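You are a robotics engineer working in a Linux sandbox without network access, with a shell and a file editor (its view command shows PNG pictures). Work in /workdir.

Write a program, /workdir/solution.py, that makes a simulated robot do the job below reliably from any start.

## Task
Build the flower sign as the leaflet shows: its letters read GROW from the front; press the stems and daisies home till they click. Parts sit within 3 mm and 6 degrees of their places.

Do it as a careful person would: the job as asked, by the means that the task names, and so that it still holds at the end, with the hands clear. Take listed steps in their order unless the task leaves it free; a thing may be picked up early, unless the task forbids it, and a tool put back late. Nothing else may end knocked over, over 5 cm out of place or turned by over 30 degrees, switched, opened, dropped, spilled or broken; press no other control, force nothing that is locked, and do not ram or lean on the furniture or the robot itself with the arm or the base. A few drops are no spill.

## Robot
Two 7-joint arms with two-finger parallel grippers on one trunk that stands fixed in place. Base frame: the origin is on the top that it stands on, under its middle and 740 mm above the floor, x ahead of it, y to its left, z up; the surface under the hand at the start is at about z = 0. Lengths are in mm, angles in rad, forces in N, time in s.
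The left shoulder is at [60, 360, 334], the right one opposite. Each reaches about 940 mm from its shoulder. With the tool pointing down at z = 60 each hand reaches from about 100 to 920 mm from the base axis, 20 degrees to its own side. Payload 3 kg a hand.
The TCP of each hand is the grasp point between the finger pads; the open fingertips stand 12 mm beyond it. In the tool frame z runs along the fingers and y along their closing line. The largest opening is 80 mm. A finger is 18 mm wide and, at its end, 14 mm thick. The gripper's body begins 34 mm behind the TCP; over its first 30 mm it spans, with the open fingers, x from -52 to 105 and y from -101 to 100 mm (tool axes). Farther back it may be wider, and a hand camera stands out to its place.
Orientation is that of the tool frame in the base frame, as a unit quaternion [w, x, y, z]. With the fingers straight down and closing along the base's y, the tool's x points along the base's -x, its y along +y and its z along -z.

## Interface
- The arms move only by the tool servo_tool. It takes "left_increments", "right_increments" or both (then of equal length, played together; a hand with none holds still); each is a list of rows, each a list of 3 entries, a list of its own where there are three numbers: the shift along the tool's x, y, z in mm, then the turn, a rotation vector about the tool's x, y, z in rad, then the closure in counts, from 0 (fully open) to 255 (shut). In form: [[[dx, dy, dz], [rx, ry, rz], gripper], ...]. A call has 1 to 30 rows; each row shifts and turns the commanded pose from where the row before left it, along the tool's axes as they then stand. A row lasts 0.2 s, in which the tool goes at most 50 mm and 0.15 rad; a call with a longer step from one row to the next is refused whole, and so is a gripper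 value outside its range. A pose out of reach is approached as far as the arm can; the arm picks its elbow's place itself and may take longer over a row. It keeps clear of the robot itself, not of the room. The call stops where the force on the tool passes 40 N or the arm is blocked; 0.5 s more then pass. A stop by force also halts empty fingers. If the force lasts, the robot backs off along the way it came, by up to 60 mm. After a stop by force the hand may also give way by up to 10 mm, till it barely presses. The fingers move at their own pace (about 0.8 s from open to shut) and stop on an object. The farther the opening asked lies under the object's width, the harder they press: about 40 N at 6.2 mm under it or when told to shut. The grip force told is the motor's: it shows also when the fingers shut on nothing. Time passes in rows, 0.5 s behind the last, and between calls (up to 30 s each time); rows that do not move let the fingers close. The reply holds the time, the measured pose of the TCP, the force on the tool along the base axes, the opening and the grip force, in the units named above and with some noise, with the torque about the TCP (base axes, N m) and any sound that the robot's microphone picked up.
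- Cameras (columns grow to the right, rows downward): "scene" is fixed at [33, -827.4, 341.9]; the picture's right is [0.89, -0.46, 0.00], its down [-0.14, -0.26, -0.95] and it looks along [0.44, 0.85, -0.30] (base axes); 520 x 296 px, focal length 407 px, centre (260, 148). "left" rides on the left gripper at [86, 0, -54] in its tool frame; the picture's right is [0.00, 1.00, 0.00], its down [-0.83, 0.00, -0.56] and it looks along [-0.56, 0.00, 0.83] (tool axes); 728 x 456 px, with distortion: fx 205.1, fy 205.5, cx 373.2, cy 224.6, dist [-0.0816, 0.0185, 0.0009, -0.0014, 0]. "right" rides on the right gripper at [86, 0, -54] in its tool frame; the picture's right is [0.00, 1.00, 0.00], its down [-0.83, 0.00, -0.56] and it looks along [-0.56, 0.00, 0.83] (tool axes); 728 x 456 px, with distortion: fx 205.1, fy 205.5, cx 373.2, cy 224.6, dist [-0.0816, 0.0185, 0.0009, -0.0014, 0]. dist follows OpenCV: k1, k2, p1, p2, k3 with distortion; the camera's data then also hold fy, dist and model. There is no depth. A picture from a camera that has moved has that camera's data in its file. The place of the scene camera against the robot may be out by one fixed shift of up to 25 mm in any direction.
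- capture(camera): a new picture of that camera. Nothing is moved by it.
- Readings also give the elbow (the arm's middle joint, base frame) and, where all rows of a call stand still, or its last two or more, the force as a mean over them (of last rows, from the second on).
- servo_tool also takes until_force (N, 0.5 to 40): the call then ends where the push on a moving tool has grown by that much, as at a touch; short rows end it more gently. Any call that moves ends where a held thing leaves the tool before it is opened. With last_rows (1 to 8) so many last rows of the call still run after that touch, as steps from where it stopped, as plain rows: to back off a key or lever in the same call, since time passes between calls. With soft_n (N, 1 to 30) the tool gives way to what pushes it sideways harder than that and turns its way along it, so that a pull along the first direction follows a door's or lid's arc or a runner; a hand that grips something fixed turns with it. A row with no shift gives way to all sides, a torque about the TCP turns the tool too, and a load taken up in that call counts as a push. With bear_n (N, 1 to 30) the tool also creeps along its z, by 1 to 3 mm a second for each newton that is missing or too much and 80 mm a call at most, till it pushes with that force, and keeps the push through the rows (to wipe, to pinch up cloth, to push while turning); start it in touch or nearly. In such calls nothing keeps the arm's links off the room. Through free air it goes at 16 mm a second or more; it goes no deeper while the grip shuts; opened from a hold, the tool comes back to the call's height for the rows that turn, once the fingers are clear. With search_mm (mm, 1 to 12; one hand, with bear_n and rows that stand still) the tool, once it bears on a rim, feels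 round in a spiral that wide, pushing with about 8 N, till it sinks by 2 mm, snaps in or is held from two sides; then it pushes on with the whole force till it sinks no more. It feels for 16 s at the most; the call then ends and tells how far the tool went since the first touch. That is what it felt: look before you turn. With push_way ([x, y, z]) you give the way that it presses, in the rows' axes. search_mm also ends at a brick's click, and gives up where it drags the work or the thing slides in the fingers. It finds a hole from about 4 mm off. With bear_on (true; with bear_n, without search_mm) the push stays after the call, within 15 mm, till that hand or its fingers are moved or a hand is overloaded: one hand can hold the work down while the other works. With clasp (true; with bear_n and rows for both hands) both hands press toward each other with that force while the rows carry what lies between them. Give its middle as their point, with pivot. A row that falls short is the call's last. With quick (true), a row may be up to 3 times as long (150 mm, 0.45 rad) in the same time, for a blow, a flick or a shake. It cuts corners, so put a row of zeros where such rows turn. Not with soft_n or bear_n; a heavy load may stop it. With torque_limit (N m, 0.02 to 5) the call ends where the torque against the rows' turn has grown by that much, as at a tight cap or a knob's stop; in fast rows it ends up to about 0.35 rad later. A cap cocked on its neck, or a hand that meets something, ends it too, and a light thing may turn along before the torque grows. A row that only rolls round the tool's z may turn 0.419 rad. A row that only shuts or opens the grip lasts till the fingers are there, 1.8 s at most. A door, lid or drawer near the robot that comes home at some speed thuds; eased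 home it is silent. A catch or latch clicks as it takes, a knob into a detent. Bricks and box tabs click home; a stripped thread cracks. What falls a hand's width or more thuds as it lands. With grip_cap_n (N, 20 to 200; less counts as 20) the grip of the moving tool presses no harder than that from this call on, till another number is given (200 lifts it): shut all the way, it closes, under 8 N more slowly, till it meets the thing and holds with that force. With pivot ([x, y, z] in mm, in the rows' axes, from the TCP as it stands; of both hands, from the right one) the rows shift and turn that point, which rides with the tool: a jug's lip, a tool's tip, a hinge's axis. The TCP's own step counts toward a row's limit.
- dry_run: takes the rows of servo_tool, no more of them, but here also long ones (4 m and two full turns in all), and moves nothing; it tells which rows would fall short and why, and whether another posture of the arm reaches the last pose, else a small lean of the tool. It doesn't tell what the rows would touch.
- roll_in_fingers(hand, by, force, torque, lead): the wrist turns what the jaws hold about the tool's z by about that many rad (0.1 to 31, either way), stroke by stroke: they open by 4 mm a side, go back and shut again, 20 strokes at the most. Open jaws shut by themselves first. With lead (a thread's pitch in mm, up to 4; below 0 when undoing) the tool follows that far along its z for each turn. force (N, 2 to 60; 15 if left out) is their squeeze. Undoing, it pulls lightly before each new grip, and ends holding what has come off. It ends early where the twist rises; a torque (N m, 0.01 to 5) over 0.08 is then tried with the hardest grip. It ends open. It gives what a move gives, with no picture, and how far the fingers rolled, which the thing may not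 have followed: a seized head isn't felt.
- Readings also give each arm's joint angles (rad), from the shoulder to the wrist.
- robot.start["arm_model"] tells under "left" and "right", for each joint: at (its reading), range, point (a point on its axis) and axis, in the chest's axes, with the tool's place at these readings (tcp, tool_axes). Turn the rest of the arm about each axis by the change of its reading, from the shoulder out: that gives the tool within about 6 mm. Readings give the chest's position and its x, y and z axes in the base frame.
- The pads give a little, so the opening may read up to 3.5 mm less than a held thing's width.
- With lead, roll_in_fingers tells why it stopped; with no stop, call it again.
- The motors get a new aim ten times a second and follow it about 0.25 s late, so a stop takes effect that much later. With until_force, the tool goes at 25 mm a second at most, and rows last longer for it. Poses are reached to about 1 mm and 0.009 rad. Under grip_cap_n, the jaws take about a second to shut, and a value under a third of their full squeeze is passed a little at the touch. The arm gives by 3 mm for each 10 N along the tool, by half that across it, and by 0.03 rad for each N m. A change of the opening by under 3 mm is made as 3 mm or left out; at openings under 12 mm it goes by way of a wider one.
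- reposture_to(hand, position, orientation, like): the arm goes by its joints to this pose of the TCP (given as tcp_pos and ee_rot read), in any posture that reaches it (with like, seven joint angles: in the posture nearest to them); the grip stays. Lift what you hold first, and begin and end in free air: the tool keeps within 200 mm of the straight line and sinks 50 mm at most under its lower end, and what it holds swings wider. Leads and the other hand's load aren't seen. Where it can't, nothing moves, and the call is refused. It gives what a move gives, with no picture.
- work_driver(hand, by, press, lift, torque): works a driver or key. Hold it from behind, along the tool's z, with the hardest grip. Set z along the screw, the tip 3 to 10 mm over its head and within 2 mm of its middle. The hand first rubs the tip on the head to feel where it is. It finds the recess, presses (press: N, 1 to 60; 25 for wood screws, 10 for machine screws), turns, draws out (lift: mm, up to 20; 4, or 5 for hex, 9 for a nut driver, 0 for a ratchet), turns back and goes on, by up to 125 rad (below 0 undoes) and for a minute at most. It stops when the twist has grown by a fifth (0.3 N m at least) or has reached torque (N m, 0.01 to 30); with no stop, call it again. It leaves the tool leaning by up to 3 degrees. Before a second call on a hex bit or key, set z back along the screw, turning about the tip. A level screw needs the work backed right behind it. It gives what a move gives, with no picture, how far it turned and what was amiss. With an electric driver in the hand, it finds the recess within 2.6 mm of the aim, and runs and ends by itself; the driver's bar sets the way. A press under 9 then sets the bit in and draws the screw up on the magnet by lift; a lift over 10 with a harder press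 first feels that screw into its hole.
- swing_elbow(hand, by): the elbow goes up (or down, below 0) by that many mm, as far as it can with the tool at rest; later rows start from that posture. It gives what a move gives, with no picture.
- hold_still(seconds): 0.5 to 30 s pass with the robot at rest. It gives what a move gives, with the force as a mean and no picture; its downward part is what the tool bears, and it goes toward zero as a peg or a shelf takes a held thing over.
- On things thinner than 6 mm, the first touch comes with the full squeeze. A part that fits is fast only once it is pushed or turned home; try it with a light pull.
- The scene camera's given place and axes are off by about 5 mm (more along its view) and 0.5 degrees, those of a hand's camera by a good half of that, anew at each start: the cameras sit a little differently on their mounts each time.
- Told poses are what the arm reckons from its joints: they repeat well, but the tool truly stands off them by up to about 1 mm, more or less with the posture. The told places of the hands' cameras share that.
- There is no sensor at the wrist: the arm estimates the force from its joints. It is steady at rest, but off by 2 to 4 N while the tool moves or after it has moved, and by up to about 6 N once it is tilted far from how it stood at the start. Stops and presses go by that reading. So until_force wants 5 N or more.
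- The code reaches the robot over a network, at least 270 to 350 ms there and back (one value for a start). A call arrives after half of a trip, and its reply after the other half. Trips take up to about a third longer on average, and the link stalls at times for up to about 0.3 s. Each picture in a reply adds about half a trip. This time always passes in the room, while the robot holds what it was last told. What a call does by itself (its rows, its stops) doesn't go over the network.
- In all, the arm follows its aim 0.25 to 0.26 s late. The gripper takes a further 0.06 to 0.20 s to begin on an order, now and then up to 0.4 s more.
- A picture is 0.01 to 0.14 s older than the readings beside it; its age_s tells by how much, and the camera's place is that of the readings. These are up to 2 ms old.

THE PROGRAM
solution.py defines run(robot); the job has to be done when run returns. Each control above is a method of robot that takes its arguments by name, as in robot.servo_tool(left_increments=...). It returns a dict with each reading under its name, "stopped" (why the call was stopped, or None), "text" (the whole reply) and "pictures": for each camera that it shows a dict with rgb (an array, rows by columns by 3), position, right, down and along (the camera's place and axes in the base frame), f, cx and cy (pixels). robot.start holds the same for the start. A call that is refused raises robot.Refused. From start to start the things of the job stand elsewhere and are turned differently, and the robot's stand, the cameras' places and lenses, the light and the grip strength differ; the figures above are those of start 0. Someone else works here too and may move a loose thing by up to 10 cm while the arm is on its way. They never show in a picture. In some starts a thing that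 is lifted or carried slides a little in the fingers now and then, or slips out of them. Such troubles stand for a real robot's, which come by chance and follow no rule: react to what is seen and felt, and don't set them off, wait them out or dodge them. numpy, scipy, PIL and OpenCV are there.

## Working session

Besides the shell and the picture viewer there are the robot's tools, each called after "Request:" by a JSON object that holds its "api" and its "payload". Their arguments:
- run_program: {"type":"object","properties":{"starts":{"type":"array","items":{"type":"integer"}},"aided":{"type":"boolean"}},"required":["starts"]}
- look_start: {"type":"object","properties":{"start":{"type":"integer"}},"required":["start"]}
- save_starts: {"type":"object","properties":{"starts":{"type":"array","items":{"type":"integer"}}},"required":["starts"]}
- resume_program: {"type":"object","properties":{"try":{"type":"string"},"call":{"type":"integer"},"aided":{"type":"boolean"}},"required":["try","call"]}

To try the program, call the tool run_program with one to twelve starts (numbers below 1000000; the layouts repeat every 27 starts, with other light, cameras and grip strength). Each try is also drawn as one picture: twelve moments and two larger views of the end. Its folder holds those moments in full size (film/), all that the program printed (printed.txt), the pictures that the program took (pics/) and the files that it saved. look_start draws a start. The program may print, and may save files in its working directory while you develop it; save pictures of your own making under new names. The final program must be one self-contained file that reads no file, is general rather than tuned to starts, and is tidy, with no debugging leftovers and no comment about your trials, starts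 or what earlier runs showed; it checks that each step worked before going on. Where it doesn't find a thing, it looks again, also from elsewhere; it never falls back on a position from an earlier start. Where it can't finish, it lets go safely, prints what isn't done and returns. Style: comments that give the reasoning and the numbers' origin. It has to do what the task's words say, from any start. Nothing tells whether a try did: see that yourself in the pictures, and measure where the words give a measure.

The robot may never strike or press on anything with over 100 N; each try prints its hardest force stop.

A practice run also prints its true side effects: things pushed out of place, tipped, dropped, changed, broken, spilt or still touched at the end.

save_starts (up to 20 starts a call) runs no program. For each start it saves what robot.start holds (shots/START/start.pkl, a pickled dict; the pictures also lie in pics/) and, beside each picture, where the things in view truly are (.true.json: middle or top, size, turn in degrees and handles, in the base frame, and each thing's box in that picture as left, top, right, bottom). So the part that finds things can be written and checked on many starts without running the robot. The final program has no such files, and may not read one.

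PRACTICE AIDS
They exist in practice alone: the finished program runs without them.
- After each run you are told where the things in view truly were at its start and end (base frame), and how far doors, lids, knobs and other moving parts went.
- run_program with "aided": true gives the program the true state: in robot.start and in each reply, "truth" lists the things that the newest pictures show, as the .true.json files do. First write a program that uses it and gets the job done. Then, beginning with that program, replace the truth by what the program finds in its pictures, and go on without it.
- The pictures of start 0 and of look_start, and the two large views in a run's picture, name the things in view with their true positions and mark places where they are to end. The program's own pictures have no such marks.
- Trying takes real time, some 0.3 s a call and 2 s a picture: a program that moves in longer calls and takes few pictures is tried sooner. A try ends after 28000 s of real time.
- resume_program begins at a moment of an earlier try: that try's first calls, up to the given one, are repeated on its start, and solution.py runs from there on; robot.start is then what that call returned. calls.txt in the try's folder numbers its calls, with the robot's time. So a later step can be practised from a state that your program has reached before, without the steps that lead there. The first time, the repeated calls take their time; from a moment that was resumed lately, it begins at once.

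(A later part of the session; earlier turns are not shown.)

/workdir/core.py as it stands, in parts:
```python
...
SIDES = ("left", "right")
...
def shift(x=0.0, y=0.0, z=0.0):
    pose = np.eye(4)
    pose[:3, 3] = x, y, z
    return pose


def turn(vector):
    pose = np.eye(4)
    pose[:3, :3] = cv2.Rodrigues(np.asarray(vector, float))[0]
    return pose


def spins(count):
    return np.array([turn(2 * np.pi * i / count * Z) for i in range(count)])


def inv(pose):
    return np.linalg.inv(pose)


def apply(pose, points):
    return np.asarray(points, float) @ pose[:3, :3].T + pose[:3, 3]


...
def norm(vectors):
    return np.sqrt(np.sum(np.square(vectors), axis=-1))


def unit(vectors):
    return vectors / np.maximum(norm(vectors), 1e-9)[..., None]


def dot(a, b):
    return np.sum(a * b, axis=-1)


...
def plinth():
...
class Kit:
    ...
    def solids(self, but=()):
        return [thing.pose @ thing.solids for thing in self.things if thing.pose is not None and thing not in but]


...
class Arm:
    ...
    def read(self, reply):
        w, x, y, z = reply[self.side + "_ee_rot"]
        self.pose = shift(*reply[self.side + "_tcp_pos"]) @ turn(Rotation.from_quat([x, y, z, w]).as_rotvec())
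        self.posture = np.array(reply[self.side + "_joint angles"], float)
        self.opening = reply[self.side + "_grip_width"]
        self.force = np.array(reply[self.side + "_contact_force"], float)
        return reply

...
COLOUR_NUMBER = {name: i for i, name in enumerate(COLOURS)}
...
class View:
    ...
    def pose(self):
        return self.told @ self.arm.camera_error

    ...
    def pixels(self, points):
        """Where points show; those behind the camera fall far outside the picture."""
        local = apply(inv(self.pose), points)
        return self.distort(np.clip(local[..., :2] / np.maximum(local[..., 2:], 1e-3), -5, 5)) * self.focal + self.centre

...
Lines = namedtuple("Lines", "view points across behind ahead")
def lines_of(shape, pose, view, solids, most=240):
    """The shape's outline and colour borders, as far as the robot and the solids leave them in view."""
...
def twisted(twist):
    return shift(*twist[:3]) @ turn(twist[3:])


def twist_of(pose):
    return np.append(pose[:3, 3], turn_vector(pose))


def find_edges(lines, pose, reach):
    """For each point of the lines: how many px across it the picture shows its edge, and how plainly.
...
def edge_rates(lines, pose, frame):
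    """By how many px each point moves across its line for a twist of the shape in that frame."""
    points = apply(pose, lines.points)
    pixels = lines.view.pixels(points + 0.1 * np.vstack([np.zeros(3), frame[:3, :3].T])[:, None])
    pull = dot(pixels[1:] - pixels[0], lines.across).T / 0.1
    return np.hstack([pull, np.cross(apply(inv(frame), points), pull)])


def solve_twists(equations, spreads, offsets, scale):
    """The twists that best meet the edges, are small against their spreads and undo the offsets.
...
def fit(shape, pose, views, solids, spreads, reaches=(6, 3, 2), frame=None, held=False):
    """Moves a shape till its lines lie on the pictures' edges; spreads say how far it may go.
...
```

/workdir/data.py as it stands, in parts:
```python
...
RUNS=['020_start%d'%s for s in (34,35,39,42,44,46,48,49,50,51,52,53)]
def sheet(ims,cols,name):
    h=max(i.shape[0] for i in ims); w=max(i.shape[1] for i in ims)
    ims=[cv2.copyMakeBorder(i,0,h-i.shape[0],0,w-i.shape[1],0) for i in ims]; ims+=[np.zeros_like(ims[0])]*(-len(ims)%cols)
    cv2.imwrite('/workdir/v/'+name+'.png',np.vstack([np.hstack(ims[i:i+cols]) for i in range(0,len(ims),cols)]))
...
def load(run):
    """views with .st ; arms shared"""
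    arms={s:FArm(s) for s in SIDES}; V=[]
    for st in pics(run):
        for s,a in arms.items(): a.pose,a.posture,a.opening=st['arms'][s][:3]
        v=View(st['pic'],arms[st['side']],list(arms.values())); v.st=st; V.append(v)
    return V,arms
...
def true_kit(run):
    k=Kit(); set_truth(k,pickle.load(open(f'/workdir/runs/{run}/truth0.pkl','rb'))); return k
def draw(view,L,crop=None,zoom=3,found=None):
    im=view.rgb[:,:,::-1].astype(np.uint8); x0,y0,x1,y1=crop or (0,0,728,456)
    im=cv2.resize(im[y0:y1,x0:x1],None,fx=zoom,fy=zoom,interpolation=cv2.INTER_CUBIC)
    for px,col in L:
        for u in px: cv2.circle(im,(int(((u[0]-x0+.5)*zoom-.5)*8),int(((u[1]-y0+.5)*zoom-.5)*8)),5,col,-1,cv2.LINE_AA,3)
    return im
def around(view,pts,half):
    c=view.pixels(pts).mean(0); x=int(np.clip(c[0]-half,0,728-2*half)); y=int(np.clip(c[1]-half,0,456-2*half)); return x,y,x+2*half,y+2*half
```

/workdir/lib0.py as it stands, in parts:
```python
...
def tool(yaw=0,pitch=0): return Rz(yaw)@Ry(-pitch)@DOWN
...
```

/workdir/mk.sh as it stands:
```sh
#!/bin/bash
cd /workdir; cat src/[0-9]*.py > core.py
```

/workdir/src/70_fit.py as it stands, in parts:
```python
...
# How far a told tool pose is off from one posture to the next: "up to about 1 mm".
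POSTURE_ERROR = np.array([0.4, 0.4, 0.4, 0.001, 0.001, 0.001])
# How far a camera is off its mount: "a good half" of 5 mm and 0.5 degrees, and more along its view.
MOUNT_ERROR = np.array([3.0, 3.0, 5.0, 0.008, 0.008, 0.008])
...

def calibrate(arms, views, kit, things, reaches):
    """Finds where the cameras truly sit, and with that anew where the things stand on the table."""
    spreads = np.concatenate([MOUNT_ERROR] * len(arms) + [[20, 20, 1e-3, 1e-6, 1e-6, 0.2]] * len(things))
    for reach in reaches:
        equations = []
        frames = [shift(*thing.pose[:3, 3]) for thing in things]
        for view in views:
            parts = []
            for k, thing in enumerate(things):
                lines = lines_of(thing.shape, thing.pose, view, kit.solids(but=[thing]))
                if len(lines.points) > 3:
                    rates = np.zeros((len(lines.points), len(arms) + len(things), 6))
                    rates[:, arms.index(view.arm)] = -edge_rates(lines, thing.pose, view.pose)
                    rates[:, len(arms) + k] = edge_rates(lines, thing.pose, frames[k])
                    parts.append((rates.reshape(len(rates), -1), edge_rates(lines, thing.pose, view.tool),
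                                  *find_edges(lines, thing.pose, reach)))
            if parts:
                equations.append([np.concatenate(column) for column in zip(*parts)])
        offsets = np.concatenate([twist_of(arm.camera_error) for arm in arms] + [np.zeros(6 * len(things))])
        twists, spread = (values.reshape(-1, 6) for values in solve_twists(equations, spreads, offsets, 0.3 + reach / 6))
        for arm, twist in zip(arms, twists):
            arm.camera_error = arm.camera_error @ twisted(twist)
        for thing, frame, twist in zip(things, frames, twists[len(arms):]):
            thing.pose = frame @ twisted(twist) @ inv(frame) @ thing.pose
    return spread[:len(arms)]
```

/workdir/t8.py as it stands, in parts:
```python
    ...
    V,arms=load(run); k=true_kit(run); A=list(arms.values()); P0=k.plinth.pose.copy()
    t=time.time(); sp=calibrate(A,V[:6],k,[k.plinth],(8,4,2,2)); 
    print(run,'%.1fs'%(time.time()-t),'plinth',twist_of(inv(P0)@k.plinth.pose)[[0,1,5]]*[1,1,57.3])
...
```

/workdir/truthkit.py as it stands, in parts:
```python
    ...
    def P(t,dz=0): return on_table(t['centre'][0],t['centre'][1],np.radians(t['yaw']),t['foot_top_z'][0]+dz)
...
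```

```bash
cd /workdir; cat >> data.py <<'E'
def loadc(run):
    V,arms=load(run); k=true_kit(run); c,P=pickle.load(open(f'/workdir/runs/{run}/cal.pkl','rb'))
    for s in c: arms[s].camera_error=c[s]
    k.plinth.pose=P; return V,arms,k
def state(k,v):
    "sets kit poses to those believed when the view was taken"
    if v.st['tag']=='survey': return
    for th in k.things[1:]:
        p=v.st['poses'].get(th.name)
        for sd,(ap,_,_,pn,h) in v.st['arms'].items():
            if pn==th.name: p=ap@h
        th.pose=p
def overlay(v,shape,pose,solids,half=60,zoom=4,reach=3,crop=None):
    l=lines_of(shape,pose,v,solids); L=[]
    if len(l.points):
        px=v.pixels(apply(pose,l.points)); m,pl=find_edges(l,pose,reach); q=px+m[:,None]*l.across
        L=[(px,(0,255,0)),(q[pl>.25],(0,0,255)),(q[pl<=.25],(255,255,0))]
    return draw(v,L,crop or around(v,apply(pose,shape.middle)[None],half),zoom)
E
cat > t9.py <<'E'
from data import *
ims=[]
for r,i in ((2,9),(2,34),(5,40),(8,2)):
    V,arms,k=loadc(RUNS[r]); v=V[i]; state(k,v); print(v.st['tag'])
    f=fit(k.plinth.shape,k.plinth.pose,[v],k.solids(but=[k.plinth]),[3,3,.01,1e-5,1e-5,.03]); print(f[1:],twist_of(inv(k.plinth.pose)@f.pose))
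    ims.append(overlay(v,k.plinth.shape,f.pose,k.solids(but=[k.plinth]),120,3))
sheet(ims,2,'a')
E
OMP_NUM_THREADS=1 python3 t9.py
```

```text
over R
(np.float64(0.7164456607602233), 156, array([0.44, 0.5 , 0.01, 0.  , 0.  , 0.  ])) [ 0.01 -0.64  0.   -0.   -0.   -0.  ]
close short stem
(np.float64(0.48131550892492714), 148, array([0.5 , 0.48, 0.01, 0.  , 0.  , 0.  ])) [-0.23  0.85  0.   -0.   -0.   -0.  ]
close short stem
(np.float64(0.604825591124505), 92, array([0.54, 0.58, 0.01, 0.  , 0.  , 0.  ])) [ 0.23  0.18 -0.    0.    0.    0.  ]
survey
(np.float64(0.5826759985634349), 240, array([0.68, 0.77, 0.01, 0.  , 0.  , 0.  ])) [ 0.3  -0.32 -0.    0.    0.   -0.  ]
```

View /workdir/v/a.png

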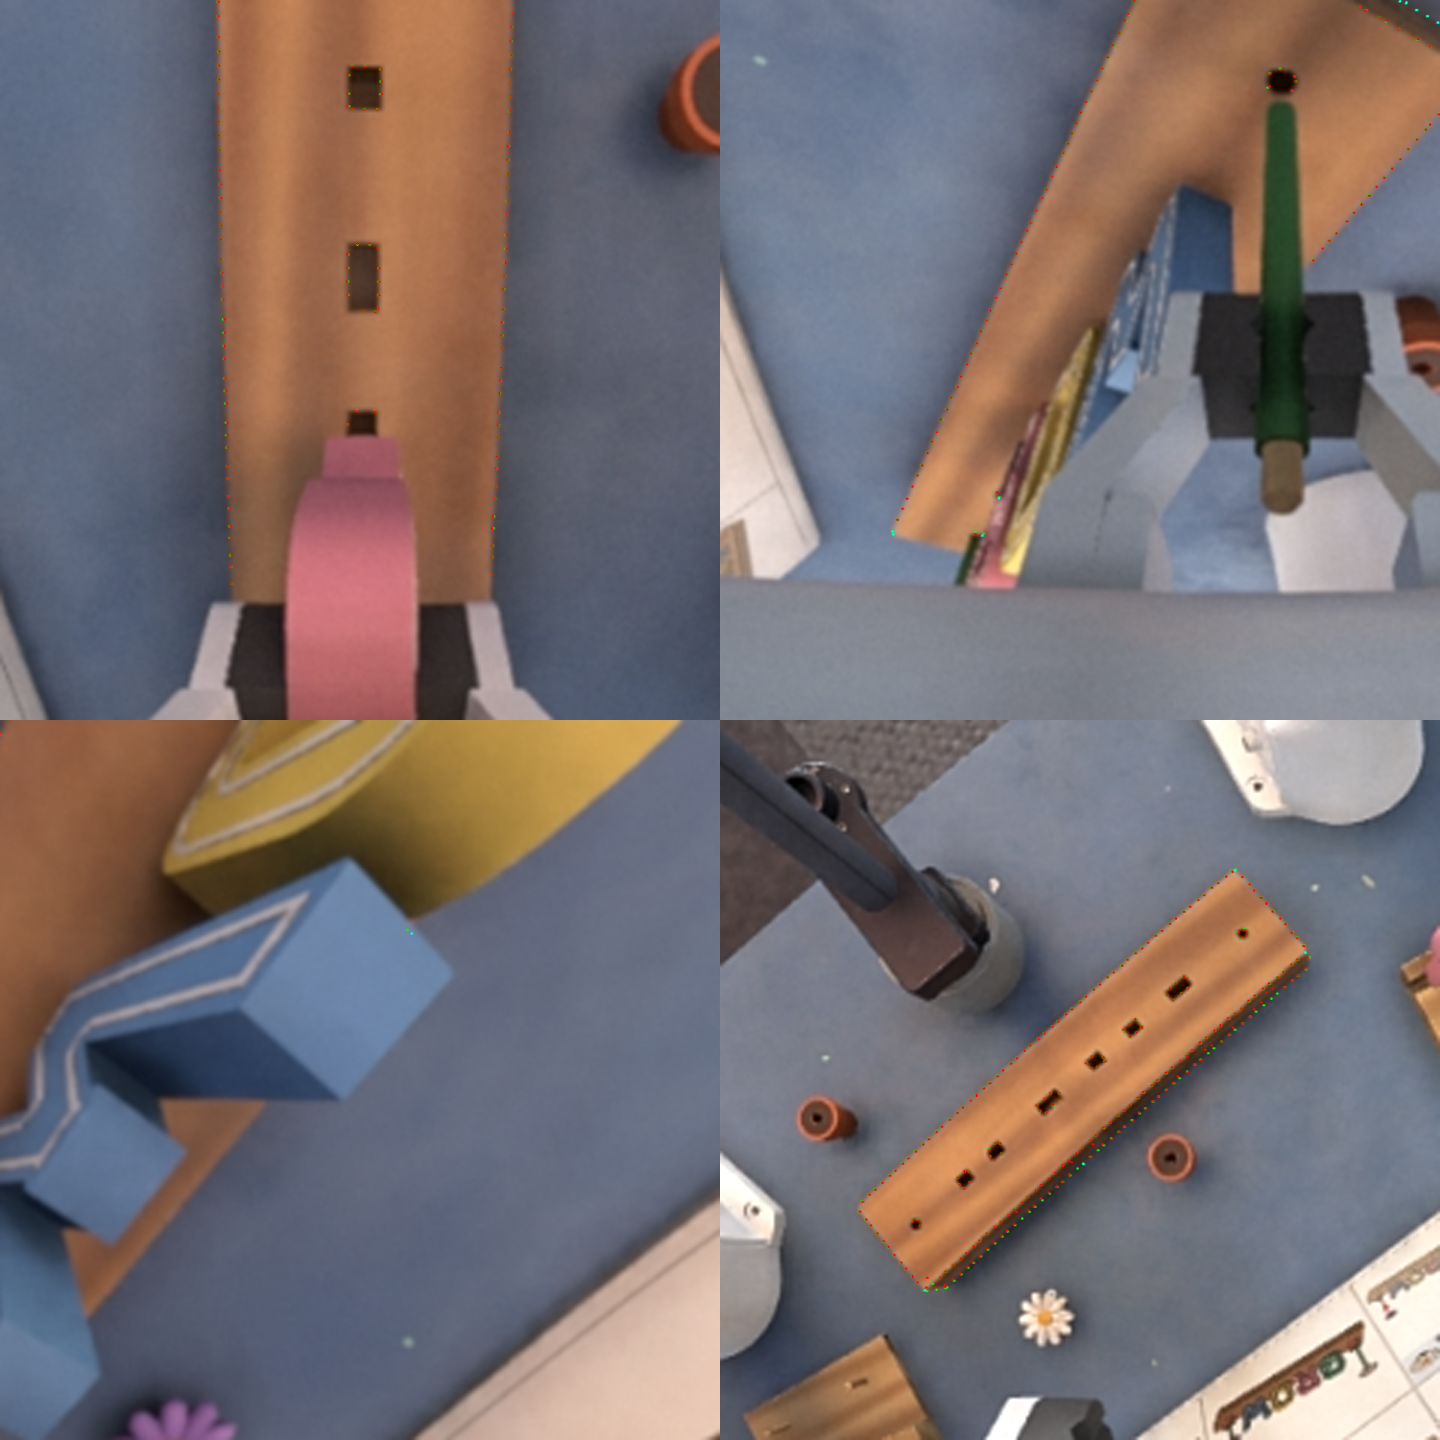

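```bash
cd /workdir; cat > t10.py <<'E'
from data import *
ims=[]
for r,i in ((2,0),(2,3),(8,1),(11,4)):
    V,arms,k=loadc(RUNS[r]); v=V[i]; print(v.opening)
    L=[]
    for sg in (1,-1):
        y0,y1=sg*40,sg*48.5
        segs=[((9,y1,12),(9,y1,-5)),((9,y1,-5),(-9,y1,-5)),((9,y0,12),(9,y1,12)),((9,y0,12),(9,y0,-5)),((-9,y0,-5),(-9,y1,-5))]
        for a,b in segs: L.append((v.pixels(apply(v.tool,np.linspace(a,b,8))),(0,255,0)))
    c=[around(v,apply(v.tool,[[0,s*47,0]]),45) for s in(-1,1)]
    v.rgb=255*(v.rgb/255)**.7
    ims+= [draw(v,L,cc,4) for cc in c]
sheet(ims,4,'a')
E
OMP_NUM_THREADS=1 python3 t10.py
```

```text
80.0
80.0
80.1
80.0
```

View /workdir/v/a.png

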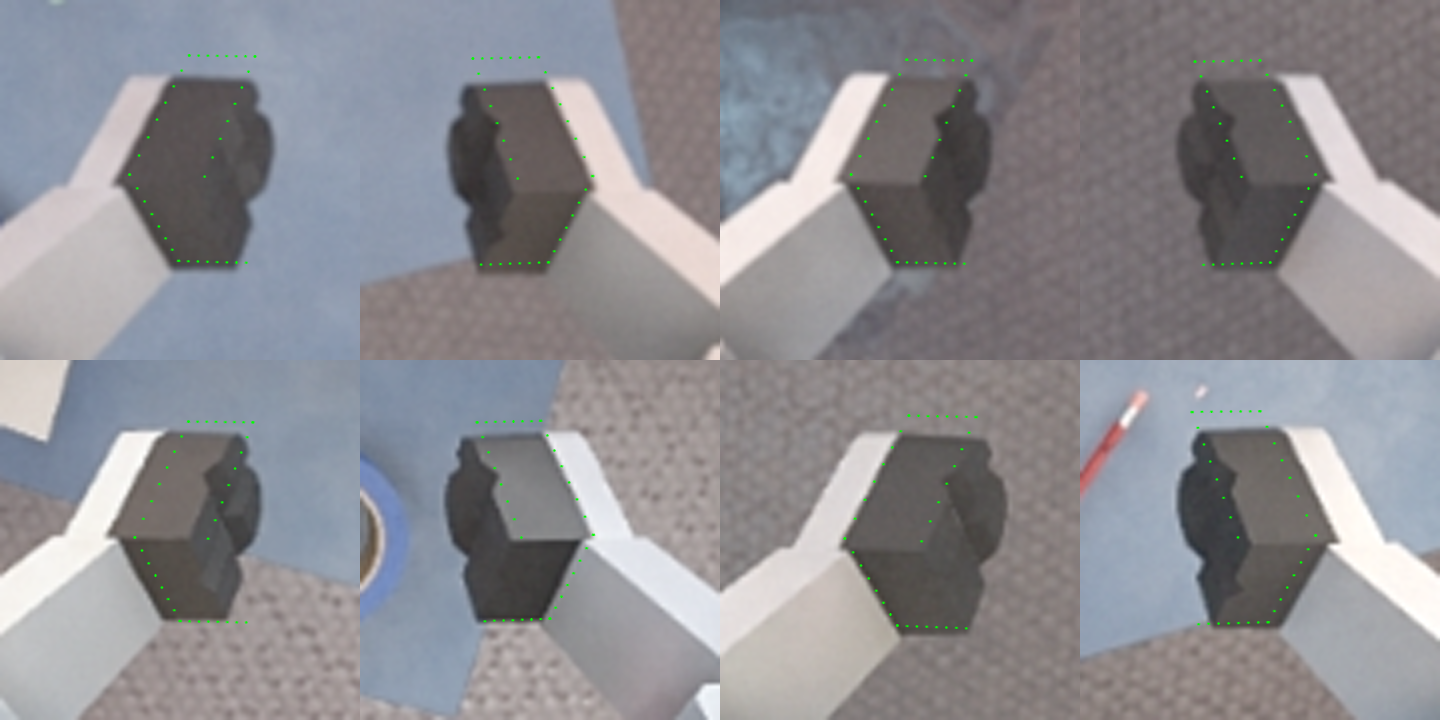

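```bash
cd /workdir; cat > t11.py <<'E'
from data import *
for r in (2,4,5,8,9,11):
    V,arms,k=loadc(RUNS[r]); print(RUNS[r])
    for i,v in enumerate(V):
        if not v.st['tag'].startswith(('over','close','done','survey')): continue
        state(k,v); P=k.plinth.pose
        fr=shift(*P[:3,3]); near=np.clip(apply(inv(P),v.tool[:3,3])[0],-175,175); fr=shift(*apply(P,[near,0,28]))
        f=fit(k.plinth.shape,P,[v],k.solids(but=[k.plinth]),[5,5,5,.02,.02,.03],frame=fr,held=True)
        if f.length<60: continue
        t=twist_of(inv(fr)@f.pose@inv(P)@fr); l=lines_of(k.plinth.shape,f.pose,v,k.solids(but=[k.plinth])); m,pl=find_edges(l,f.pose,2)
        if r in(2,8): print('  %2d %s %-14s'%(i,v.arm.side[0],v.st['tag'][:14]),t*[1,1,1,1e3,1e3,1e3],f.spread*[1,1,1,1e3,1e3,1e3],'mad %.2f'%np.median(np.abs(m[pl>.3])),'range %.0f'%norm(fr[:3,3]-v.pose[:3,3]))
E
OMP_NUM_THREADS=1 python3 t11.py | head -70
```

```text
020_start39
   0 l survey         [-0.27 -1.6  -2.67 -1.76 -3.27  1.53] [ 1.17  1.68  2.97  7.94 15.13  4.19] mad 0.20 range 544
   1 l survey         [-1.11  0.23 -2.5  -1.66 21.61  1.15] [ 0.76  0.58  2.65  8.1  15.8   2.78] mad 0.21 range 484
   2 l survey         [ 0.5   0.26 -1.02  1.79  1.45  0.32] [ 0.98  0.61  2.65  8.94 16.96  3.9 ] mad 0.15 range 491
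   4 r survey         [-0.62  1.47 -0.72  1.47  2.21  1.62] [ 1.    3.01  2.68  3.73 11.16  3.07] mad 0.17 range 721
   5 r survey         [-0.09  0.14 -0.79  2.57  0.91  1.09] [ 1.05  1.33  3.    6.69 16.45  3.5 ] mad 0.12 range 522
   9 l over R         [-0.6   0.11 -0.47 -4.3   2.3  -0.8 ] [ 0.24  0.31  0.83  5.66 15.71  1.46] mad 0.13 range 208
  10 l close R        [-0.85  0.34 -0.14 -2.88 -2.96 -0.66] [ 0.25  0.32  0.8   6.15 15.1   1.64] mad 0.17 range 188
  11 l done R         [-0.64  0.11 -0.2  -3.04 -0.76 -1.46] [ 0.21  0.34  0.48  3.79 15.79  1.12] mad 0.15 range 206
  15 l over O         [ 0.63 -0.84 -0.17 -3.35 -1.8  -1.63] [ 0.16  0.27  0.48  5.89 15.28  1.69] mad 0.14 range 227
  16 l close O        [ 0.52 -0.75  0.27 -2.04  6.43 -2.44] [0.17 0.13 0.24 3.79 8.54 1.57] mad 0.14 range 149
  17 l done O         [ 0.37 -0.71 -0.14 -3.49 -2.38 -1.94] [ 0.16  0.29  0.49  3.64 14.4   1.63] mad 0.13 range 226
  21 l over W         [ 0.59 -0.31 -0.4  -1.   -3.05 -1.67] [ 0.19  0.13  0.49  7.62 16.74  1.73] mad 0.14 range 227
  22 l close W        [ 0.47 -0.19  0.08 -2.35  1.93 -2.8 ] [ 0.24  0.06  0.34  4.87 11.04  1.68] mad 0.16 range 146
  23 l done W         [ 0.65 -0.63 -0.03 -2.79 -1.74 -1.92] [ 0.2   0.14  0.51  3.88 16.51  1.42] mad 0.16 range 227
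  27 r over long stem [-0.83  0.06 -0.65  4.88 11.99 -2.22] [0.3  0.37 0.65 9.75 8.86 5.14] mad 0.19 range 206
  28 r close long ste [-0.72  0.21 -1.01  5.25 17.13 -2.01] [0.3  0.46 0.67 9.53 9.14 5.47] mad 0.29 range 188
  29 r done long stem [-0.83 -0.02 -0.34  1.81  9.1  -0.09] [0.29 0.3  0.57 8.97 8.3  5.  ] mad 0.20 range 194
  33 r over short ste [ 0.49 -0.01  0.24  2.65  1.08 -0.92] [ 0.21  0.4   0.99  4.62 16.2   1.82] mad 0.12 range 193
  34 r close short st [ 0.62  0.13  0.3   2.83 -1.45 -1.59] [ 0.19  0.37  0.87  5.38 15.77  1.73] mad 0.10 range 174
  35 r done short ste [ 0.71  0.01  0.65  1.29 -0.25 -0.68] [ 0.22  0.45  1.07  6.27 16.8   1.92] mad 0.11 range 184
  39 l over pot for t [-0.01  0.96 -0.68 -0.94  1.82  1.05] [ 0.31  0.72  1.68  5.83 16.27  1.55] mad 0.08 range 284
  40 l close pot for  [ 0.14  1.15 -0.64 -0.37  2.48  0.71] [ 0.29  0.71  1.51  5.35 15.39  1.46] mad 0.08 range 264
  41 l done pot for t [ 0.01  1.13 -0.77 -1.03  2.97  0.73] [ 0.27  0.39  1.28  5.25 16.1   1.38] mad 0.10 range 285
  45 r over pot for t [-0.29  0.36 -0.06  1.44 -1.28  0.89] [ 0.24  0.62  1.12  6.82 17.74  1.91] mad 0.11 range 233
  46 r close pot for  [-0.12  0.26  0.26 -0.26 -0.64  0.36] [ 0.24  0.72  1.02  6.49 18.35  1.88] mad 0.13 range 213
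  47 r done pot for t [-0.32  0.56  0.26  0.63  0.56  0.63] [ 0.24  0.71  1.13  6.88 17.61  1.91] mad 0.11 range 233
  51 l over white dai [ 0.55 -0.04 -0.64 -1.07 -5.62  0.66] [0.29 0.57 1.46 5.05 9.39 1.24] mad 0.10 range 268
  52 l close white da [ 0.47  0.24 -0.1   0.04 -1.32  0.51] [ 0.31  0.49  1.4   5.23 12.17  1.43] mad 0.11 range 247
  53 l done white dai [ 0.62 -0.09 -0.84 -2.79 -6.42 -0.21] [0.3  0.63 1.41 4.97 9.57 1.26] mad 0.12 range 266
  57 r over purple da [-0.52  0.92 -1.82  8.42  3.35 -2.72] [ 0.63  0.55  1.1   5.28 17.69  2.65] mad 0.13 range 211
  58 r close purple d [-0.68  0.83 -2.17  6.89 -1.21 -2.29] [ 0.58  0.48  0.95  5.38 17.25  2.09] mad 0.14 range 193
  59 r done purple da [-0.44  0.97 -1.79  2.27  1.78 -1.08] [ 0.63  0.64  1.5  18.09 18.99  3.03] mad 0.12 range 211
020_start44
020_start46
020_start50
   0 l survey         [ 0.6  -0.66  0.27 -1.35  0.07  0.15] [ 0.66  3.44  3.39 18.24 17.69 13.9 ] mad 0.10 range 673
   1 l survey         [-0.77 -2.08 -1.27  0.79 -1.02  0.57] [ 1.35  1.65  2.77  5.13 11.87  3.33] mad 0.11 range 592
   2 l survey         [-0.58 -0.45 -0.69  0.27 -2.2  -0.06] [ 0.79  0.62  1.62  8.85 12.04  4.65] mad 0.09 range 530
   3 r survey         [-0.39  0.67 -0.01  4.16 -1.1  -3.25] [ 0.76  3.56  3.32 18.5  17.48 18.53] mad 0.20 range 688
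   4 r survey         [-1.16  0.92 -0.65  1.05  1.07 -0.32] [ 1.48  1.85  2.94  5.08 13.46  3.52] mad 0.18 range 597
   5 r survey         [ 0.22 -0.1   0.6   0.56  6.63  0.06] [ 1.01  0.64  2.07  8.98 13.21  4.88] mad 0.16 range 525
   9 r over G         [ 0.04  0.    0.27 -3.44  0.48 -1.85] [ 0.24  0.14  0.51  7.94 17.76  2.12] mad 0.20 range 192
  10 r close G        [ 0.16  0.36  0.36 -2.91  0.84 -1.47] [ 0.24  0.13  0.32  2.02 14.88  2.24] mad 0.24 range 172
  11 r done G         [-0.03  0.13 -0.16 -3.55  0.48 -0.97] [ 0.19  0.15  0.39  2.14 14.39  1.18] mad 0.20 range 191
  15 l over W         [ 0.08  0.18  0.04 -4.73  1.78  0.43] [ 0.17  0.18  0.38  4.46 12.16  1.42] mad 0.19 range 197
  16 l close W        [-0.03 -0.19  0.06 -3.86 -9.49  0.61] [ 0.2   0.17  0.39  4.72 10.36  1.63] mad 0.23 range 158
  17 l done W         [ 0.1  -0.02 -0.19 -3.99 -4.86  0.65] [ 0.18  0.27  0.32  3.61 11.03  1.44] mad 0.23 range 196
  21 r over R         [-0.01 -0.21  0.05  0.17  2.24 -0.29] [ 0.19  0.4   0.71  6.44 17.02  1.56] mad 0.19 range 260
  22 r close R        [-0.06  0.39  0.24  1.27 -6.45 -0.29] [ 0.21  0.27  0.52  5.89 12.62  1.89] mad 0.21 range 172
  23 r done R         [ 0.08  0.47  0.03 -0.69  3.72  0.01] [ 0.2   0.46  0.59  4.51 16.23  1.54] mad 0.19 range 258
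  27 r over O         [-0.02  0.49 -0.13 -4.33  3.09 -0.08] [ 0.19  0.63  0.59  6.04 17.12  1.68] mad 0.20 range 245
  28 r close O        [ 0.06  0.03  0.46 -2.46 -0.08  0.35] [ 0.36  5.    0.36  4.85 19.95  1.74] mad 0.21 range 162
  29 r done O         [ 0.06  0.22  0.06 -1.9   1.19  0.74] [ 0.21  2.17  0.63  7.37 16.14  1.73] mad 0.18 range 245
  33 r over long stem [-0.71  0.64 -0.95  0.27  1.35 -1.39] [ 0.46  0.59  1.15 13.36 11.3   7.93] mad 0.15 range 207
  34 r close long ste [-0.63  1.06 -0.95  0.93  5.95  6.01] [ 0.48  0.62  0.91 15.55  8.88  6.69] mad 0.18 range 169
  35 r done long stem [-0.63  0.54 -0.88  1.68  0.96 -2.05] [ 0.48  0.62  1.22 16.98 11.63  8.43] mad 0.12 range 206
  39 l over short ste [ 0.24  0.19  0.07 -3.77  1.   -1.92] [ 0.21  0.64  0.79  8.23 14.62  2.32] mad 0.16 range 215
  40 l close short st [-0.16 -0.09  0.44  0.03  0.89 -0.22] [ 0.19  0.64  0.58  6.65 12.34  2.34] mad 0.16 range 174
  41 l done short ste [ 0.06 -0.06  0.06 -4.16  0.91 -1.36] [ 0.22  0.71  0.78  8.36 14.49  2.45] mad 0.18 range 206
  45 l over pot for t [ 0.05 -0.97  0.12  1.82 -0.39 -0.54] [ 0.31  1.27  1.46  5.45 13.72  1.44] mad 0.10 range 251
  46 l close pot for  [-0.06 -0.57  0.75  0.17 -1.22 -0.5 ] [ 0.28  1.01  1.28  4.63 12.56  1.33] mad 0.11 range 230
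  47 l done pot for t [-0.22 -1.21  0.52  1.82 -1.35 -0.5 ] [ 0.25  0.39  1.09  3.78 13.3   1.23] mad 0.10 range 250
  51 r over white dai [ -0.9    0.27  -2.32  -9.22   0.6  -11.85] [ 0.82  0.62  1.99  6.47 14.74  2.86] mad 0.61 range 243
  52 r close white da [ -0.     0.38  -1.61  -8.64   8.51 -14.89] [ 0.71  0.56  1.88  6.66 13.03  2.67] mad 0.41 range 223
  53 r done white dai [ -0.04   0.39  -0.14  -4.37   6.6  -14.18] [ 0.78  0.57  2.1   6.69 13.83  2.79] mad 0.57 range 233
  57 l over purple da [ 0.67 -0.85 -1.29  1.59 -2.46  4.98] [ 0.35  1.05  1.4  17.47  9.01  4.57] mad 0.20 range 196
  58 l close purple d [ 0.41 -0.73 -0.97  0.4  -7.24  5.29] [ 0.33  1.29  1.64 19.82  7.59  3.74] mad 0.12 range 178
  59 l done purple da [ 0.32 -0.83 -0.92 -0.14 -2.77  4.64] [ 0.32  1.11  1.4  17.76  8.65  3.99] mad 0.14 range 186
020_start51
```

```bash
cd /workdir; cat > t12.py <<'E'
from data import *
def pad_pts(p,w):
    xp,xm,t,z0,z1=p; P=[];D=[];M=[];S=[]
    for sg in(1,-1):
        y=sg*(w/2+t); yi=sg*(w/2+2)
        for n,(a,b) in enumerate((((xp,y,z1),(xp,y,z0)),((xp,y,z0),(xm,y,z0)),((xp,y,z1),(xp,yi,z1)),((xm,y,z0),(xm,yi,z0)))):
            a,b=np.array(a),np.array(b); s=np.linspace(.15,.85,10 if n<2 else 5)[:,None]
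            P.append(a+s*(b-a)); D.append(0*s+(b-a)*.01); M.append(0*s+[0,sg*(w/2+4),0]); S+=[n]*len(s)
    return np.concatenate(P),np.concatenate(D),np.concatenate(M),np.array(S)
def pad_lines(v,p):
    P,D,M,S=pad_pts(p,v.opening); px=v.pixels(apply(v.tool,P)); ac=unit(v.pixels(apply(v.tool,P+D))-px)@[[0,-1],[1,0]]
    ac*=np.sign(dot(ac,px-v.pixels(apply(v.tool,M))))[:,None]
    return Lines(v,P,ac,np.full(len(P),COLOUR_NUMBER['dark']),np.full(len(P),-1))
p0=np.array([9,-9.5,9.3,-5.5,8.5]); OBS=[]
for run in RUNS:
    V,arms,k=loadc(run)
    for sd in SIDES:
        vs=[v for v in V[:6] if v.arm.side==sd]; T=np.eye(4)
        for reach in(10,6,3,2,2):
            eq=[]; obs=[]
            for v in vs:
                l=pad_lines(v,p0); m,pl=find_edges(l,v.tool@T,reach); eq.append((edge_rates(l,v.tool@T,v.tool),None,m,pl))
                obs.append((v,v.pixels(apply(v.tool@T,l.points))+m[:,None]*l.across,l.across,pl))
            t,sp=solve_twists(eq,np.array([5,5,5,.01,.001,.01]),twist_of(T),.3+reach/6); T=twisted(t)@T
        n=sum(v.st['tag'].startswith('over') and v.arm.side==sd for v in V)
        m=np.array([e[2] for e in eq]); pl=np.array([e[3] for e in eq]); S=pad_pts(p0,80)[3]
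        print(run,sd[0],n,twist_of(T)*[1,1,1,1e3,1e3,1e3],'res',np.array([np.median(m[:,S==i]) for i in range(4)]),'plain',np.array([np.median(pl[:,S==i]) for i in range(4)]))
        if n>=3 and run!='020_start48': OBS.append((obs,T))
def res(x):
    R=[]
    for j,(obs,T) in enumerate(OBS):
        tw=x[4+6*j:10+6*j]; p=np.append(9,x[:4])
        for v,q,ac,pl in obs:
            R.append(dot(v.pixels(apply(v.tool@twisted(tw),pad_pts(p,v.opening)[0]))-q,ac)*pl/.3)
        R.append(tw/np.array([1,1,1,.003,.003,.003]))
    return np.concatenate(R)
x=np.concatenate([p0[1:]]+[twist_of(T) for _,T in OBS]); r=least_squares(res,x,loss='soft_l1',x_scale='jac',max_nfev=15)
print(r.x[:4]); tw=r.x[4:].reshape(-1,6)*[1,1,1,1e3,1e3,1e3]; print(tw.mean(0),tw.std(0),len(tw))
E
OMP_NUM_THREADS=1 python3 t12.py
```

```text
020_start34 l 5 [ 0.48  0.32 -0.26  0.95 -0.02 -1.04] res [ 0.03 -0.    0.39  0.33] plain [0.87 0.86 0.81 0.85]
020_start34 r 2 [ 0.17 -0.73 -0.3   0.54 -0.06  1.37] res [ 0.1  -0.13  0.19  0.81] plain [0.92 0.91 0.85 0.9 ]
020_start35 l 2 [-1.67 -0.55 -0.23  0.11 -0.01  0.3 ] res [-0.61 -0.14  0.09  0.72] plain [0.84 0.84 0.75 0.8 ]
020_start35 r 0 [ 1.07  0.06 -2.75  0.71 -0.04  1.57] res [ 0.26 -0.11  0.12  0.83] plain [0.91 0.88 0.86 0.89]
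020_start39 l 5 [-1.09 -0.06 -0.28 -0.35 -0.01  0.6 ] res [ 0.05 -0.12  0.21  0.65] plain [0.88 0.86 0.82 0.82]
020_start39 r 4 [ 0.96 -0.05 -0.29 -3.4  -0.02  0.4 ] res [ 0.13 -0.08 -0.11  0.61] plain [0.89 0.86 0.74 0.82]
020_start42 l 0 [-0.5   1.99 -1.36 -1.87 -0.03  0.18] res [ 0.41 -0.05 -0.29  1.1 ] plain [0.53 0.47 0.83 0.8 ]
020_start42 r 0 [ 0.2   1.27  0.76 -0.97 -0.02 -0.  ] res [ 0.24 -0.23  0.18  0.41] plain [0.84 0.83 0.71 0.76]
020_start44 l 2 [-0.97 -0.26 -1.39 -3.48 -0.01  0.69] res [-0.    0.12  0.98  0.12] plain [0.88 0.87 0.81 0.82]
020_start44 r 3 [ 1.38  0.45 -0.65  2.3  -0.04  0.97] res [ 0.21 -0.21 -0.04  0.51] plain [0.89 0.88 0.81 0.82]
020_start46 l 6 [ 0.4   0.85  0.4  -0.01 -0.02  1.27] res [ 0.05 -0.07  0.13  0.39] plain [0.86 0.85 0.82 0.83]
020_start46 r 3 [ 0.73 -0.25 -0.17  1.2  -0.02 -0.44] res [ 0.17 -0.15  1.13  0.23] plain [0.89 0.87 0.8  0.81]
020_start48 l 2 [ 4.28  2.57  0.88 -1.57 -0.04  2.41] res [ 0.24 -0.04 -0.24  0.62] plain [0.88 0.8  0.82 0.64]
020_start48 r 7 [ 0.33 -0.13 -0.4  -3.27 -0.05  1.51] res [0.02 0.01 0.56 0.68] plain [0.89 0.87 0.85 0.71]
020_start49 l 0 [ 0.17  0.77 -0.37 -1.83 -0.04 -1.53] res [-0.05 -0.06  0.18  0.82] plain [0.89 0.88 0.82 0.84]
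020_start49 r 6 [ 0.87 -0.09  0.17 -2.   -0.04  3.34] res [-0.04 -0.12  0.61  0.8 ] plain [0.89 0.88 0.83 0.8 ]
020_start50 l 4 [ 0.92 -1.48  0.54  0.84 -0.01  0.55] res [-0.13  0.14  0.44 -0.03] plain [0.9  0.9  0.82 0.83]
020_start50 r 5 [ 0.65 -0.53  0.07 -2.39 -0.02  1.98] res [ 0.1   0.01 -0.05  0.71] plain [0.87 0.86 0.72 0.81]
020_start51 l 3 [-0.45 -1.04 -0.58  1.27  0.01  0.23] res [ 0.63 -0.3  -0.32 -0.74] plain [0.86 0.8  0.76 0.36]
020_start51 r 6 [ 0.88 -0.34  0.18 -2.51 -0.01  3.64] res [ 0.16 -0.14 -0.18  0.76] plain [0.86 0.82 0.81 0.75]
020_start52 l 1 [ 1.37 -1.71 -0.78 -4.19 -0.02  2.37] res [-0.14 -0.18 -0.13  0.37] plain [0.91 0.88 0.86 0.03]
020_start52 r 0 [ 2.84 -1.95  0.7  -4.84 -0.    2.89] res [ 0.15 -0.06 -0.07  0.25] plain [0.91 0.9  0.81 0.87]
020_start53 l 6 [-0.35  1.85 -0.58 -3.24  0.02  0.75] res [ 0.1   0.05  0.64 -0.18] plain [0.87 0.85 0.81 0.82]
020_start53 r 3 [ 0.59  0.53  0.16 -0.21 -0.04 -0.25] res [ 0.08 -0.07  0.35  0.94] plain [0.91 0.89 0.85 0.86]
[-20.    33.91  19.6   40.56]
[-38.12  -0.78  -0.23  -0.79  -0.99   1.35] [1.33 1.01 1.81 2.01 2.59 1.33] 13
```

```bash
cd /workdir; python3 - <<'E'
s=open('src/70_fit.py').read()
s=s.replace('''def calibrate(''','''def pad_lines(view):
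    """The borders of the dark finger pads that the camera sees, in the tool frame."""
    x, y, back, tip = 9.4, view.opening / 2 + 9.3, -5.7, 8.6  # measured on calibrated pictures
    corners = np.array([(x, y - 7, tip), (x, y, tip), (x, y, back), (-x, y, back), (-x, y - 7, back)])
    points = np.linspace(corners[:-1], corners[1:], 12)[2:-2].reshape(-1, 3)
    steps = np.tile(unit(np.diff(corners, axis=0)), (8, 1))
    points, steps = np.vstack([points, points * [1, -1, 1]]), np.vstack([steps, steps * [-1, 1, -1]])
    along = unit(view.pixels(apply(view.tool, points + steps)) - view.pixels(apply(view.tool, points)))
    return Lines(view, points, along @ [[0, -1], [1, 0]], np.full(len(points), COLOUR_NUMBER["dark"]), np.full(len(points), -1))


def calibrate(''')
a=s.index('def calibrate(')
s=s[:a]+'''def calibrate(arms, views, kit, things, reaches):
    """Finds where the cameras truly sit, and with that anew where the things stand on the table.

    The pads are near and tell mostly a camera's shift; the things are far and tell its turn.
    """
    spreads = np.concatenate([MOUNT_ERROR] * len(arms) + [[20, 20, 1e-3, 1e-6, 1e-6, 0.2]] * len(things))
    for reach in reaches:
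        equations = []
        frames = [shift(*thing.pose[:3, 3]) for thing in things]
        for view in views:
            targets = [(lines_of(thing.shape, thing.pose, view, kit.solids(but=[thing])), thing.pose) for thing in things]
            parts = []
            for k, (lines, pose) in enumerate(targets + [(pad_lines(view), view.tool)] * (view.opening > 70)):
                if len(lines.points) > 3:
                    rates = np.zeros((len(lines.points), len(arms) + len(things), 6))
                    rates[:, arms.index(view.arm)] = -edge_rates(lines, pose, view.pose)
                    if k < len(things):
                        rates[:, len(arms) + k] = edge_rates(lines, pose, frames[k])
                    parts.append((rates.reshape(len(rates), -1), edge_rates(lines, pose, view.tool) * (k < len(things)),
                                  *find_edges(lines, pose, reach)))
            if parts:
                equations.append([np.concatenate(column) for column in zip(*parts)])
        offsets = np.concatenate([twist_of(arm.camera_error) for arm in arms] + [np.zeros(6 * len(things))])
        twists, spread = (values.reshape(-1, 6) for values in solve_twists(equations, spreads, offsets, 0.3 + reach / 6))
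        for arm, twist in zip(arms, twists):
            arm.camera_error = arm.camera_error @ twisted(twist)
        for thing, frame, twist in zip(things, frames, twists[len(arms):]):
            thing.pose = frame @ twisted(twist) @ inv(frame) @ thing.pose
    return spread[:len(arms)]


'''
s=s.replace("np.array([0.4, 0.4, 0.4, 0.001, 0.001, 0.001])","np.array([0.6, 0.6, 0.6, 0.0015, 0.0015, 0.0015])")
open('src/70_fit.py','w').write(s)
E
./mk.sh; sed -i 's/(8,4,2,2)); /(16,10,6,3,2,2)); /; s/for run in RUNS:/for run in RUNS:/' t8.py; OMP_NUM_THREADS=1 python3 t8.py | awk '/survey|all/{print substr($0,1,110); next}{print}' | head -42
```

```text
020_start34 0.3s plinth [-0.14  0.12 -0.13]
   survey l [3.09 0.7  0.91 2.81 0.82 0.66] +- [0.31 0.19 0.14 1.65 2.11 1.68]
   survey r [ 3.16  0.86 -0.47 -2.72 -2.81 -3.17] +- [0.22 0.24 0.14 2.25 1.55 1.23]
   all    l [ 3.45  0.61  0.96  2.01 -1.74  2.42] +- [0.19 0.15 0.12 0.96 1.19 0.96]
   all    r [ 3.08  0.98 -0.5  -1.68 -2.36 -3.43] +- [0.16 0.16 0.12 1.42 1.09 0.96]
   plinth [-0.76 -0.22 -0.28]
020_start35 0.3s plinth [-0.41  0.28  0.68]
   survey l [-0.79  1.12 -1.01  0.6   0.1  -3.7 ] +- [0.27 0.23 0.2  2.06 1.8  1.47]
   survey r [-0.76  3.26 -1.56 -3.62 -1.51  0.55] +- [0.37 0.17 0.15 1.43 2.64 1.68]
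   all    l [-0.77  0.99 -0.67 -2.24 -0.26 -3.82] +- [0.22 0.2  0.17 1.57 1.28 1.38]
   all    r [-0.52  3.23 -1.54 -4.01 -3.18  1.72] +- [0.31 0.16 0.15 1.31 2.13 1.45]
   plinth [ 0.59 -0.36  0.62]
020_start39 0.3s plinth [ 0.34  0.24 -0.32]
   survey l [ 3.62 -1.87 -3.82  6.43  0.09 -0.25] +- [0.33 0.2  0.17 1.58 2.19 1.63]
   survey r [ 0.05  2.13 -2.84 -1.72 -2.3   3.91] +- [0.21 0.24 0.17 2.21 1.44 1.34]
   all    l [ 3.44 -1.78 -3.53  5.38  1.09  0.45] +- [0.17 0.16 0.14 0.97 0.97 0.95]
   all    r [ 0.09  2.31 -2.99  0.34 -2.3   4.97] +- [0.16 0.17 0.13 1.22 1.04 0.87]
   plinth [ 0.35  0.54 -0.45]
020_start42 0.3s plinth [-0.59  0.01  0.2 ]
   survey l [-0.72  0.47  1.72 -5.75  4.21  1.11] +- [0.34 0.2  0.18 1.59 2.25 1.68]
   survey r [ 3.5   0.62 -4.06 -2.65 -1.53  4.39] +- [0.23 0.26 0.18 2.34 1.5  1.42]
   all    l [-0.71  0.47  1.72 -5.76  4.13  1.18] +- [0.34 0.2  0.18 1.59 2.25 1.68]
   all    r [ 3.5   0.63 -4.06 -2.66 -1.55  4.39] +- [0.23 0.26 0.18 2.34 1.5  1.42]
   plinth [-0.57  0.    0.2 ]
020_start44 0.3s plinth [-0.24  0.47  0.29]
   survey l [-1.12 -0.18 -0.77 -0.53  4.83  3.05] +- [0.26 0.2  0.16 1.62 1.75 1.49]
   survey r [ 2.3  -0.12 -5.75 -3.07 -5.59 -2.14] +- [0.3  0.2  0.17 1.63 1.96 1.44]
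   all    l [-1.88  0.74 -0.92  0.68  6.37  3.5 ] +- [0.19 0.17 0.15 1.19 1.3  0.99]
   all    r [ 2.32 -0.18 -6.15 -2.16 -6.   -1.74] +- [0.19 0.16 0.15 1.03 1.14 1.03]
   plinth [-0.45  0.19  0.23]
020_start46 0.3s plinth [-0.09 -0.62 -0.19]
   survey l [-0.09  1.59 -5.65 -3.8   3.19 -0.03] +- [0.31 0.2  0.16 1.64 2.08 1.52]
   survey r [ 3.12 -2.5   0.93 -2.76 -1.    1.89] +- [0.25 0.2  0.15 1.67 1.64 1.49]
   all    l [ 0.39  1.73 -5.22 -2.74  2.4   2.11] +- [0.18 0.16 0.15 0.99 1.07 0.9 ]
   all    r [ 2.94 -2.5   0.84 -2.   -0.05  0.63] +- [0.17 0.17 0.13 1.17 1.18 0.92]
   plinth [ 0.07 -1.28 -0.25]
020_start48 0.3s plinth [0.58 0.17 0.32]
   survey l [ 0.53 -0.13 -5.17  2.21  3.38 -1.35] +- [0.25 0.2  0.16 1.72 1.63 1.44]
   survey r [-2.01 -2.38  5.42 -4.28  7.01  0.44] +- [0.24 0.18 0.14 1.72 1.67 1.4 ]
   all    l [ 0.39 -0.03 -5.26  3.53  5.17 -1.01] +- [0.19 0.17 0.15 1.18 1.19 0.99]
   all    r [-1.99 -2.2   5.32 -3.03  6.7   1.08] +- [0.14 0.12 0.1  0.86 0.91 0.77]
   plinth [0.65 0.64 0.28]
```

```bash
cd /workdir; cat > t13.py <<'E'
from data import *
import sys
kind=sys.argv[1]; tags=sys.argv[2].split(','); half=int(sys.argv[3]); zoom=int(sys.argv[4]); ims=[]
for r in (2,5,8,9,11,4,0):
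    V,arms,k=loadc(RUNS[r])
    for v in V:
        t=v.st['tag'].split(' ',1)
        if t[0] not in tags: continue
        p=[q for q in k.parts if q.name==t[1]][0]
        if p.kind!=kind and p.name not in kind.split(','): continue
        state(k,v); S=k.solids(but=[p]); held=t[0] in('lifted','over','close','gripped')
        best=None
        for q in ([p] if p.kind!='daisy' else k.daisies):
          for sp in (spins(40)[:4] if p.kind=='daisy' else [np.eye(4)]):
            f=fit(q.shape,p.pose@sp,[v],S,[2,2,1,.02,.02,.1],reaches=(8,4,2,2))
            if best is None or f.match>best[0].match: best=f,q
        f,q=best
        print(RUNS[r][-2:],v.st['tag'][:20],'match %.2f n %d'%(f.match,f.length),twist_of(inv(p.pose)@f.pose)*[1,1,1,57,57,57])
        v.rgb=255*(v.rgb/255)**.8
        ims.append(overlay(v,q.shape,f.pose,S,half,zoom))
        if len(ims)>=int(sys.argv[5]): break
    if len(ims)>=int(sys.argv[5]): break
sheet(ims,1500//(2*half*zoom),'a')
E
OMP_NUM_THREADS=1 python3 t13.py pot pick,lifted 45 4 12
```

```text
39 pick pot for the lon match 0.53 n 114 [-0.16  0.18  0.27  0.01 -0.07  0.02]
39 lifted pot for the l match 0.70 n 198 [-0.36  0.47  0.28 -0.17  0.6  -0.27]
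39 pick pot for the sho match 0.63 n 134 [ 0.13  0.4  -0.02 -0.08 -0.03 -0.31]
39 lifted pot for the s match 0.53 n 152 [-0.23  0.35  0.27 -0.92 -0.06  0.06]
46 pick pot for the lon match 0.26 n 112 [-0.28 -1.2   0.15  0.15 -0.03  0.18]
46 lifted pot for the l match 0.60 n 204 [-0.29 -1.67  0.39 -0.07  0.06  0.63]
46 pick pot for the sho match 0.56 n 162 [-0.15 -0.75  0.42  0.23 -0.07 -0.09]
46 lifted pot for the s match 0.29 n 161 [ 0.06 -0.02  1.09  0.14  0.09  0.77]
50 pick pot for the sho match 0.70 n 130 [ 0.81 -0.82  0.35  0.12  0.06  0.02]
50 lifted pot for the s match 0.77 n 201 [ 0.78 -0.04  0.23  0.07 -0.13  0.52]
51 pick pot for the lon match 0.47 n 114 [ 0.04 -0.67  0.2   0.11 -0.02 -0.05]
51 pick pot for the lon match 0.47 n 114 [ 0.08 -0.67  0.19  0.11 -0.02  0.04]
```

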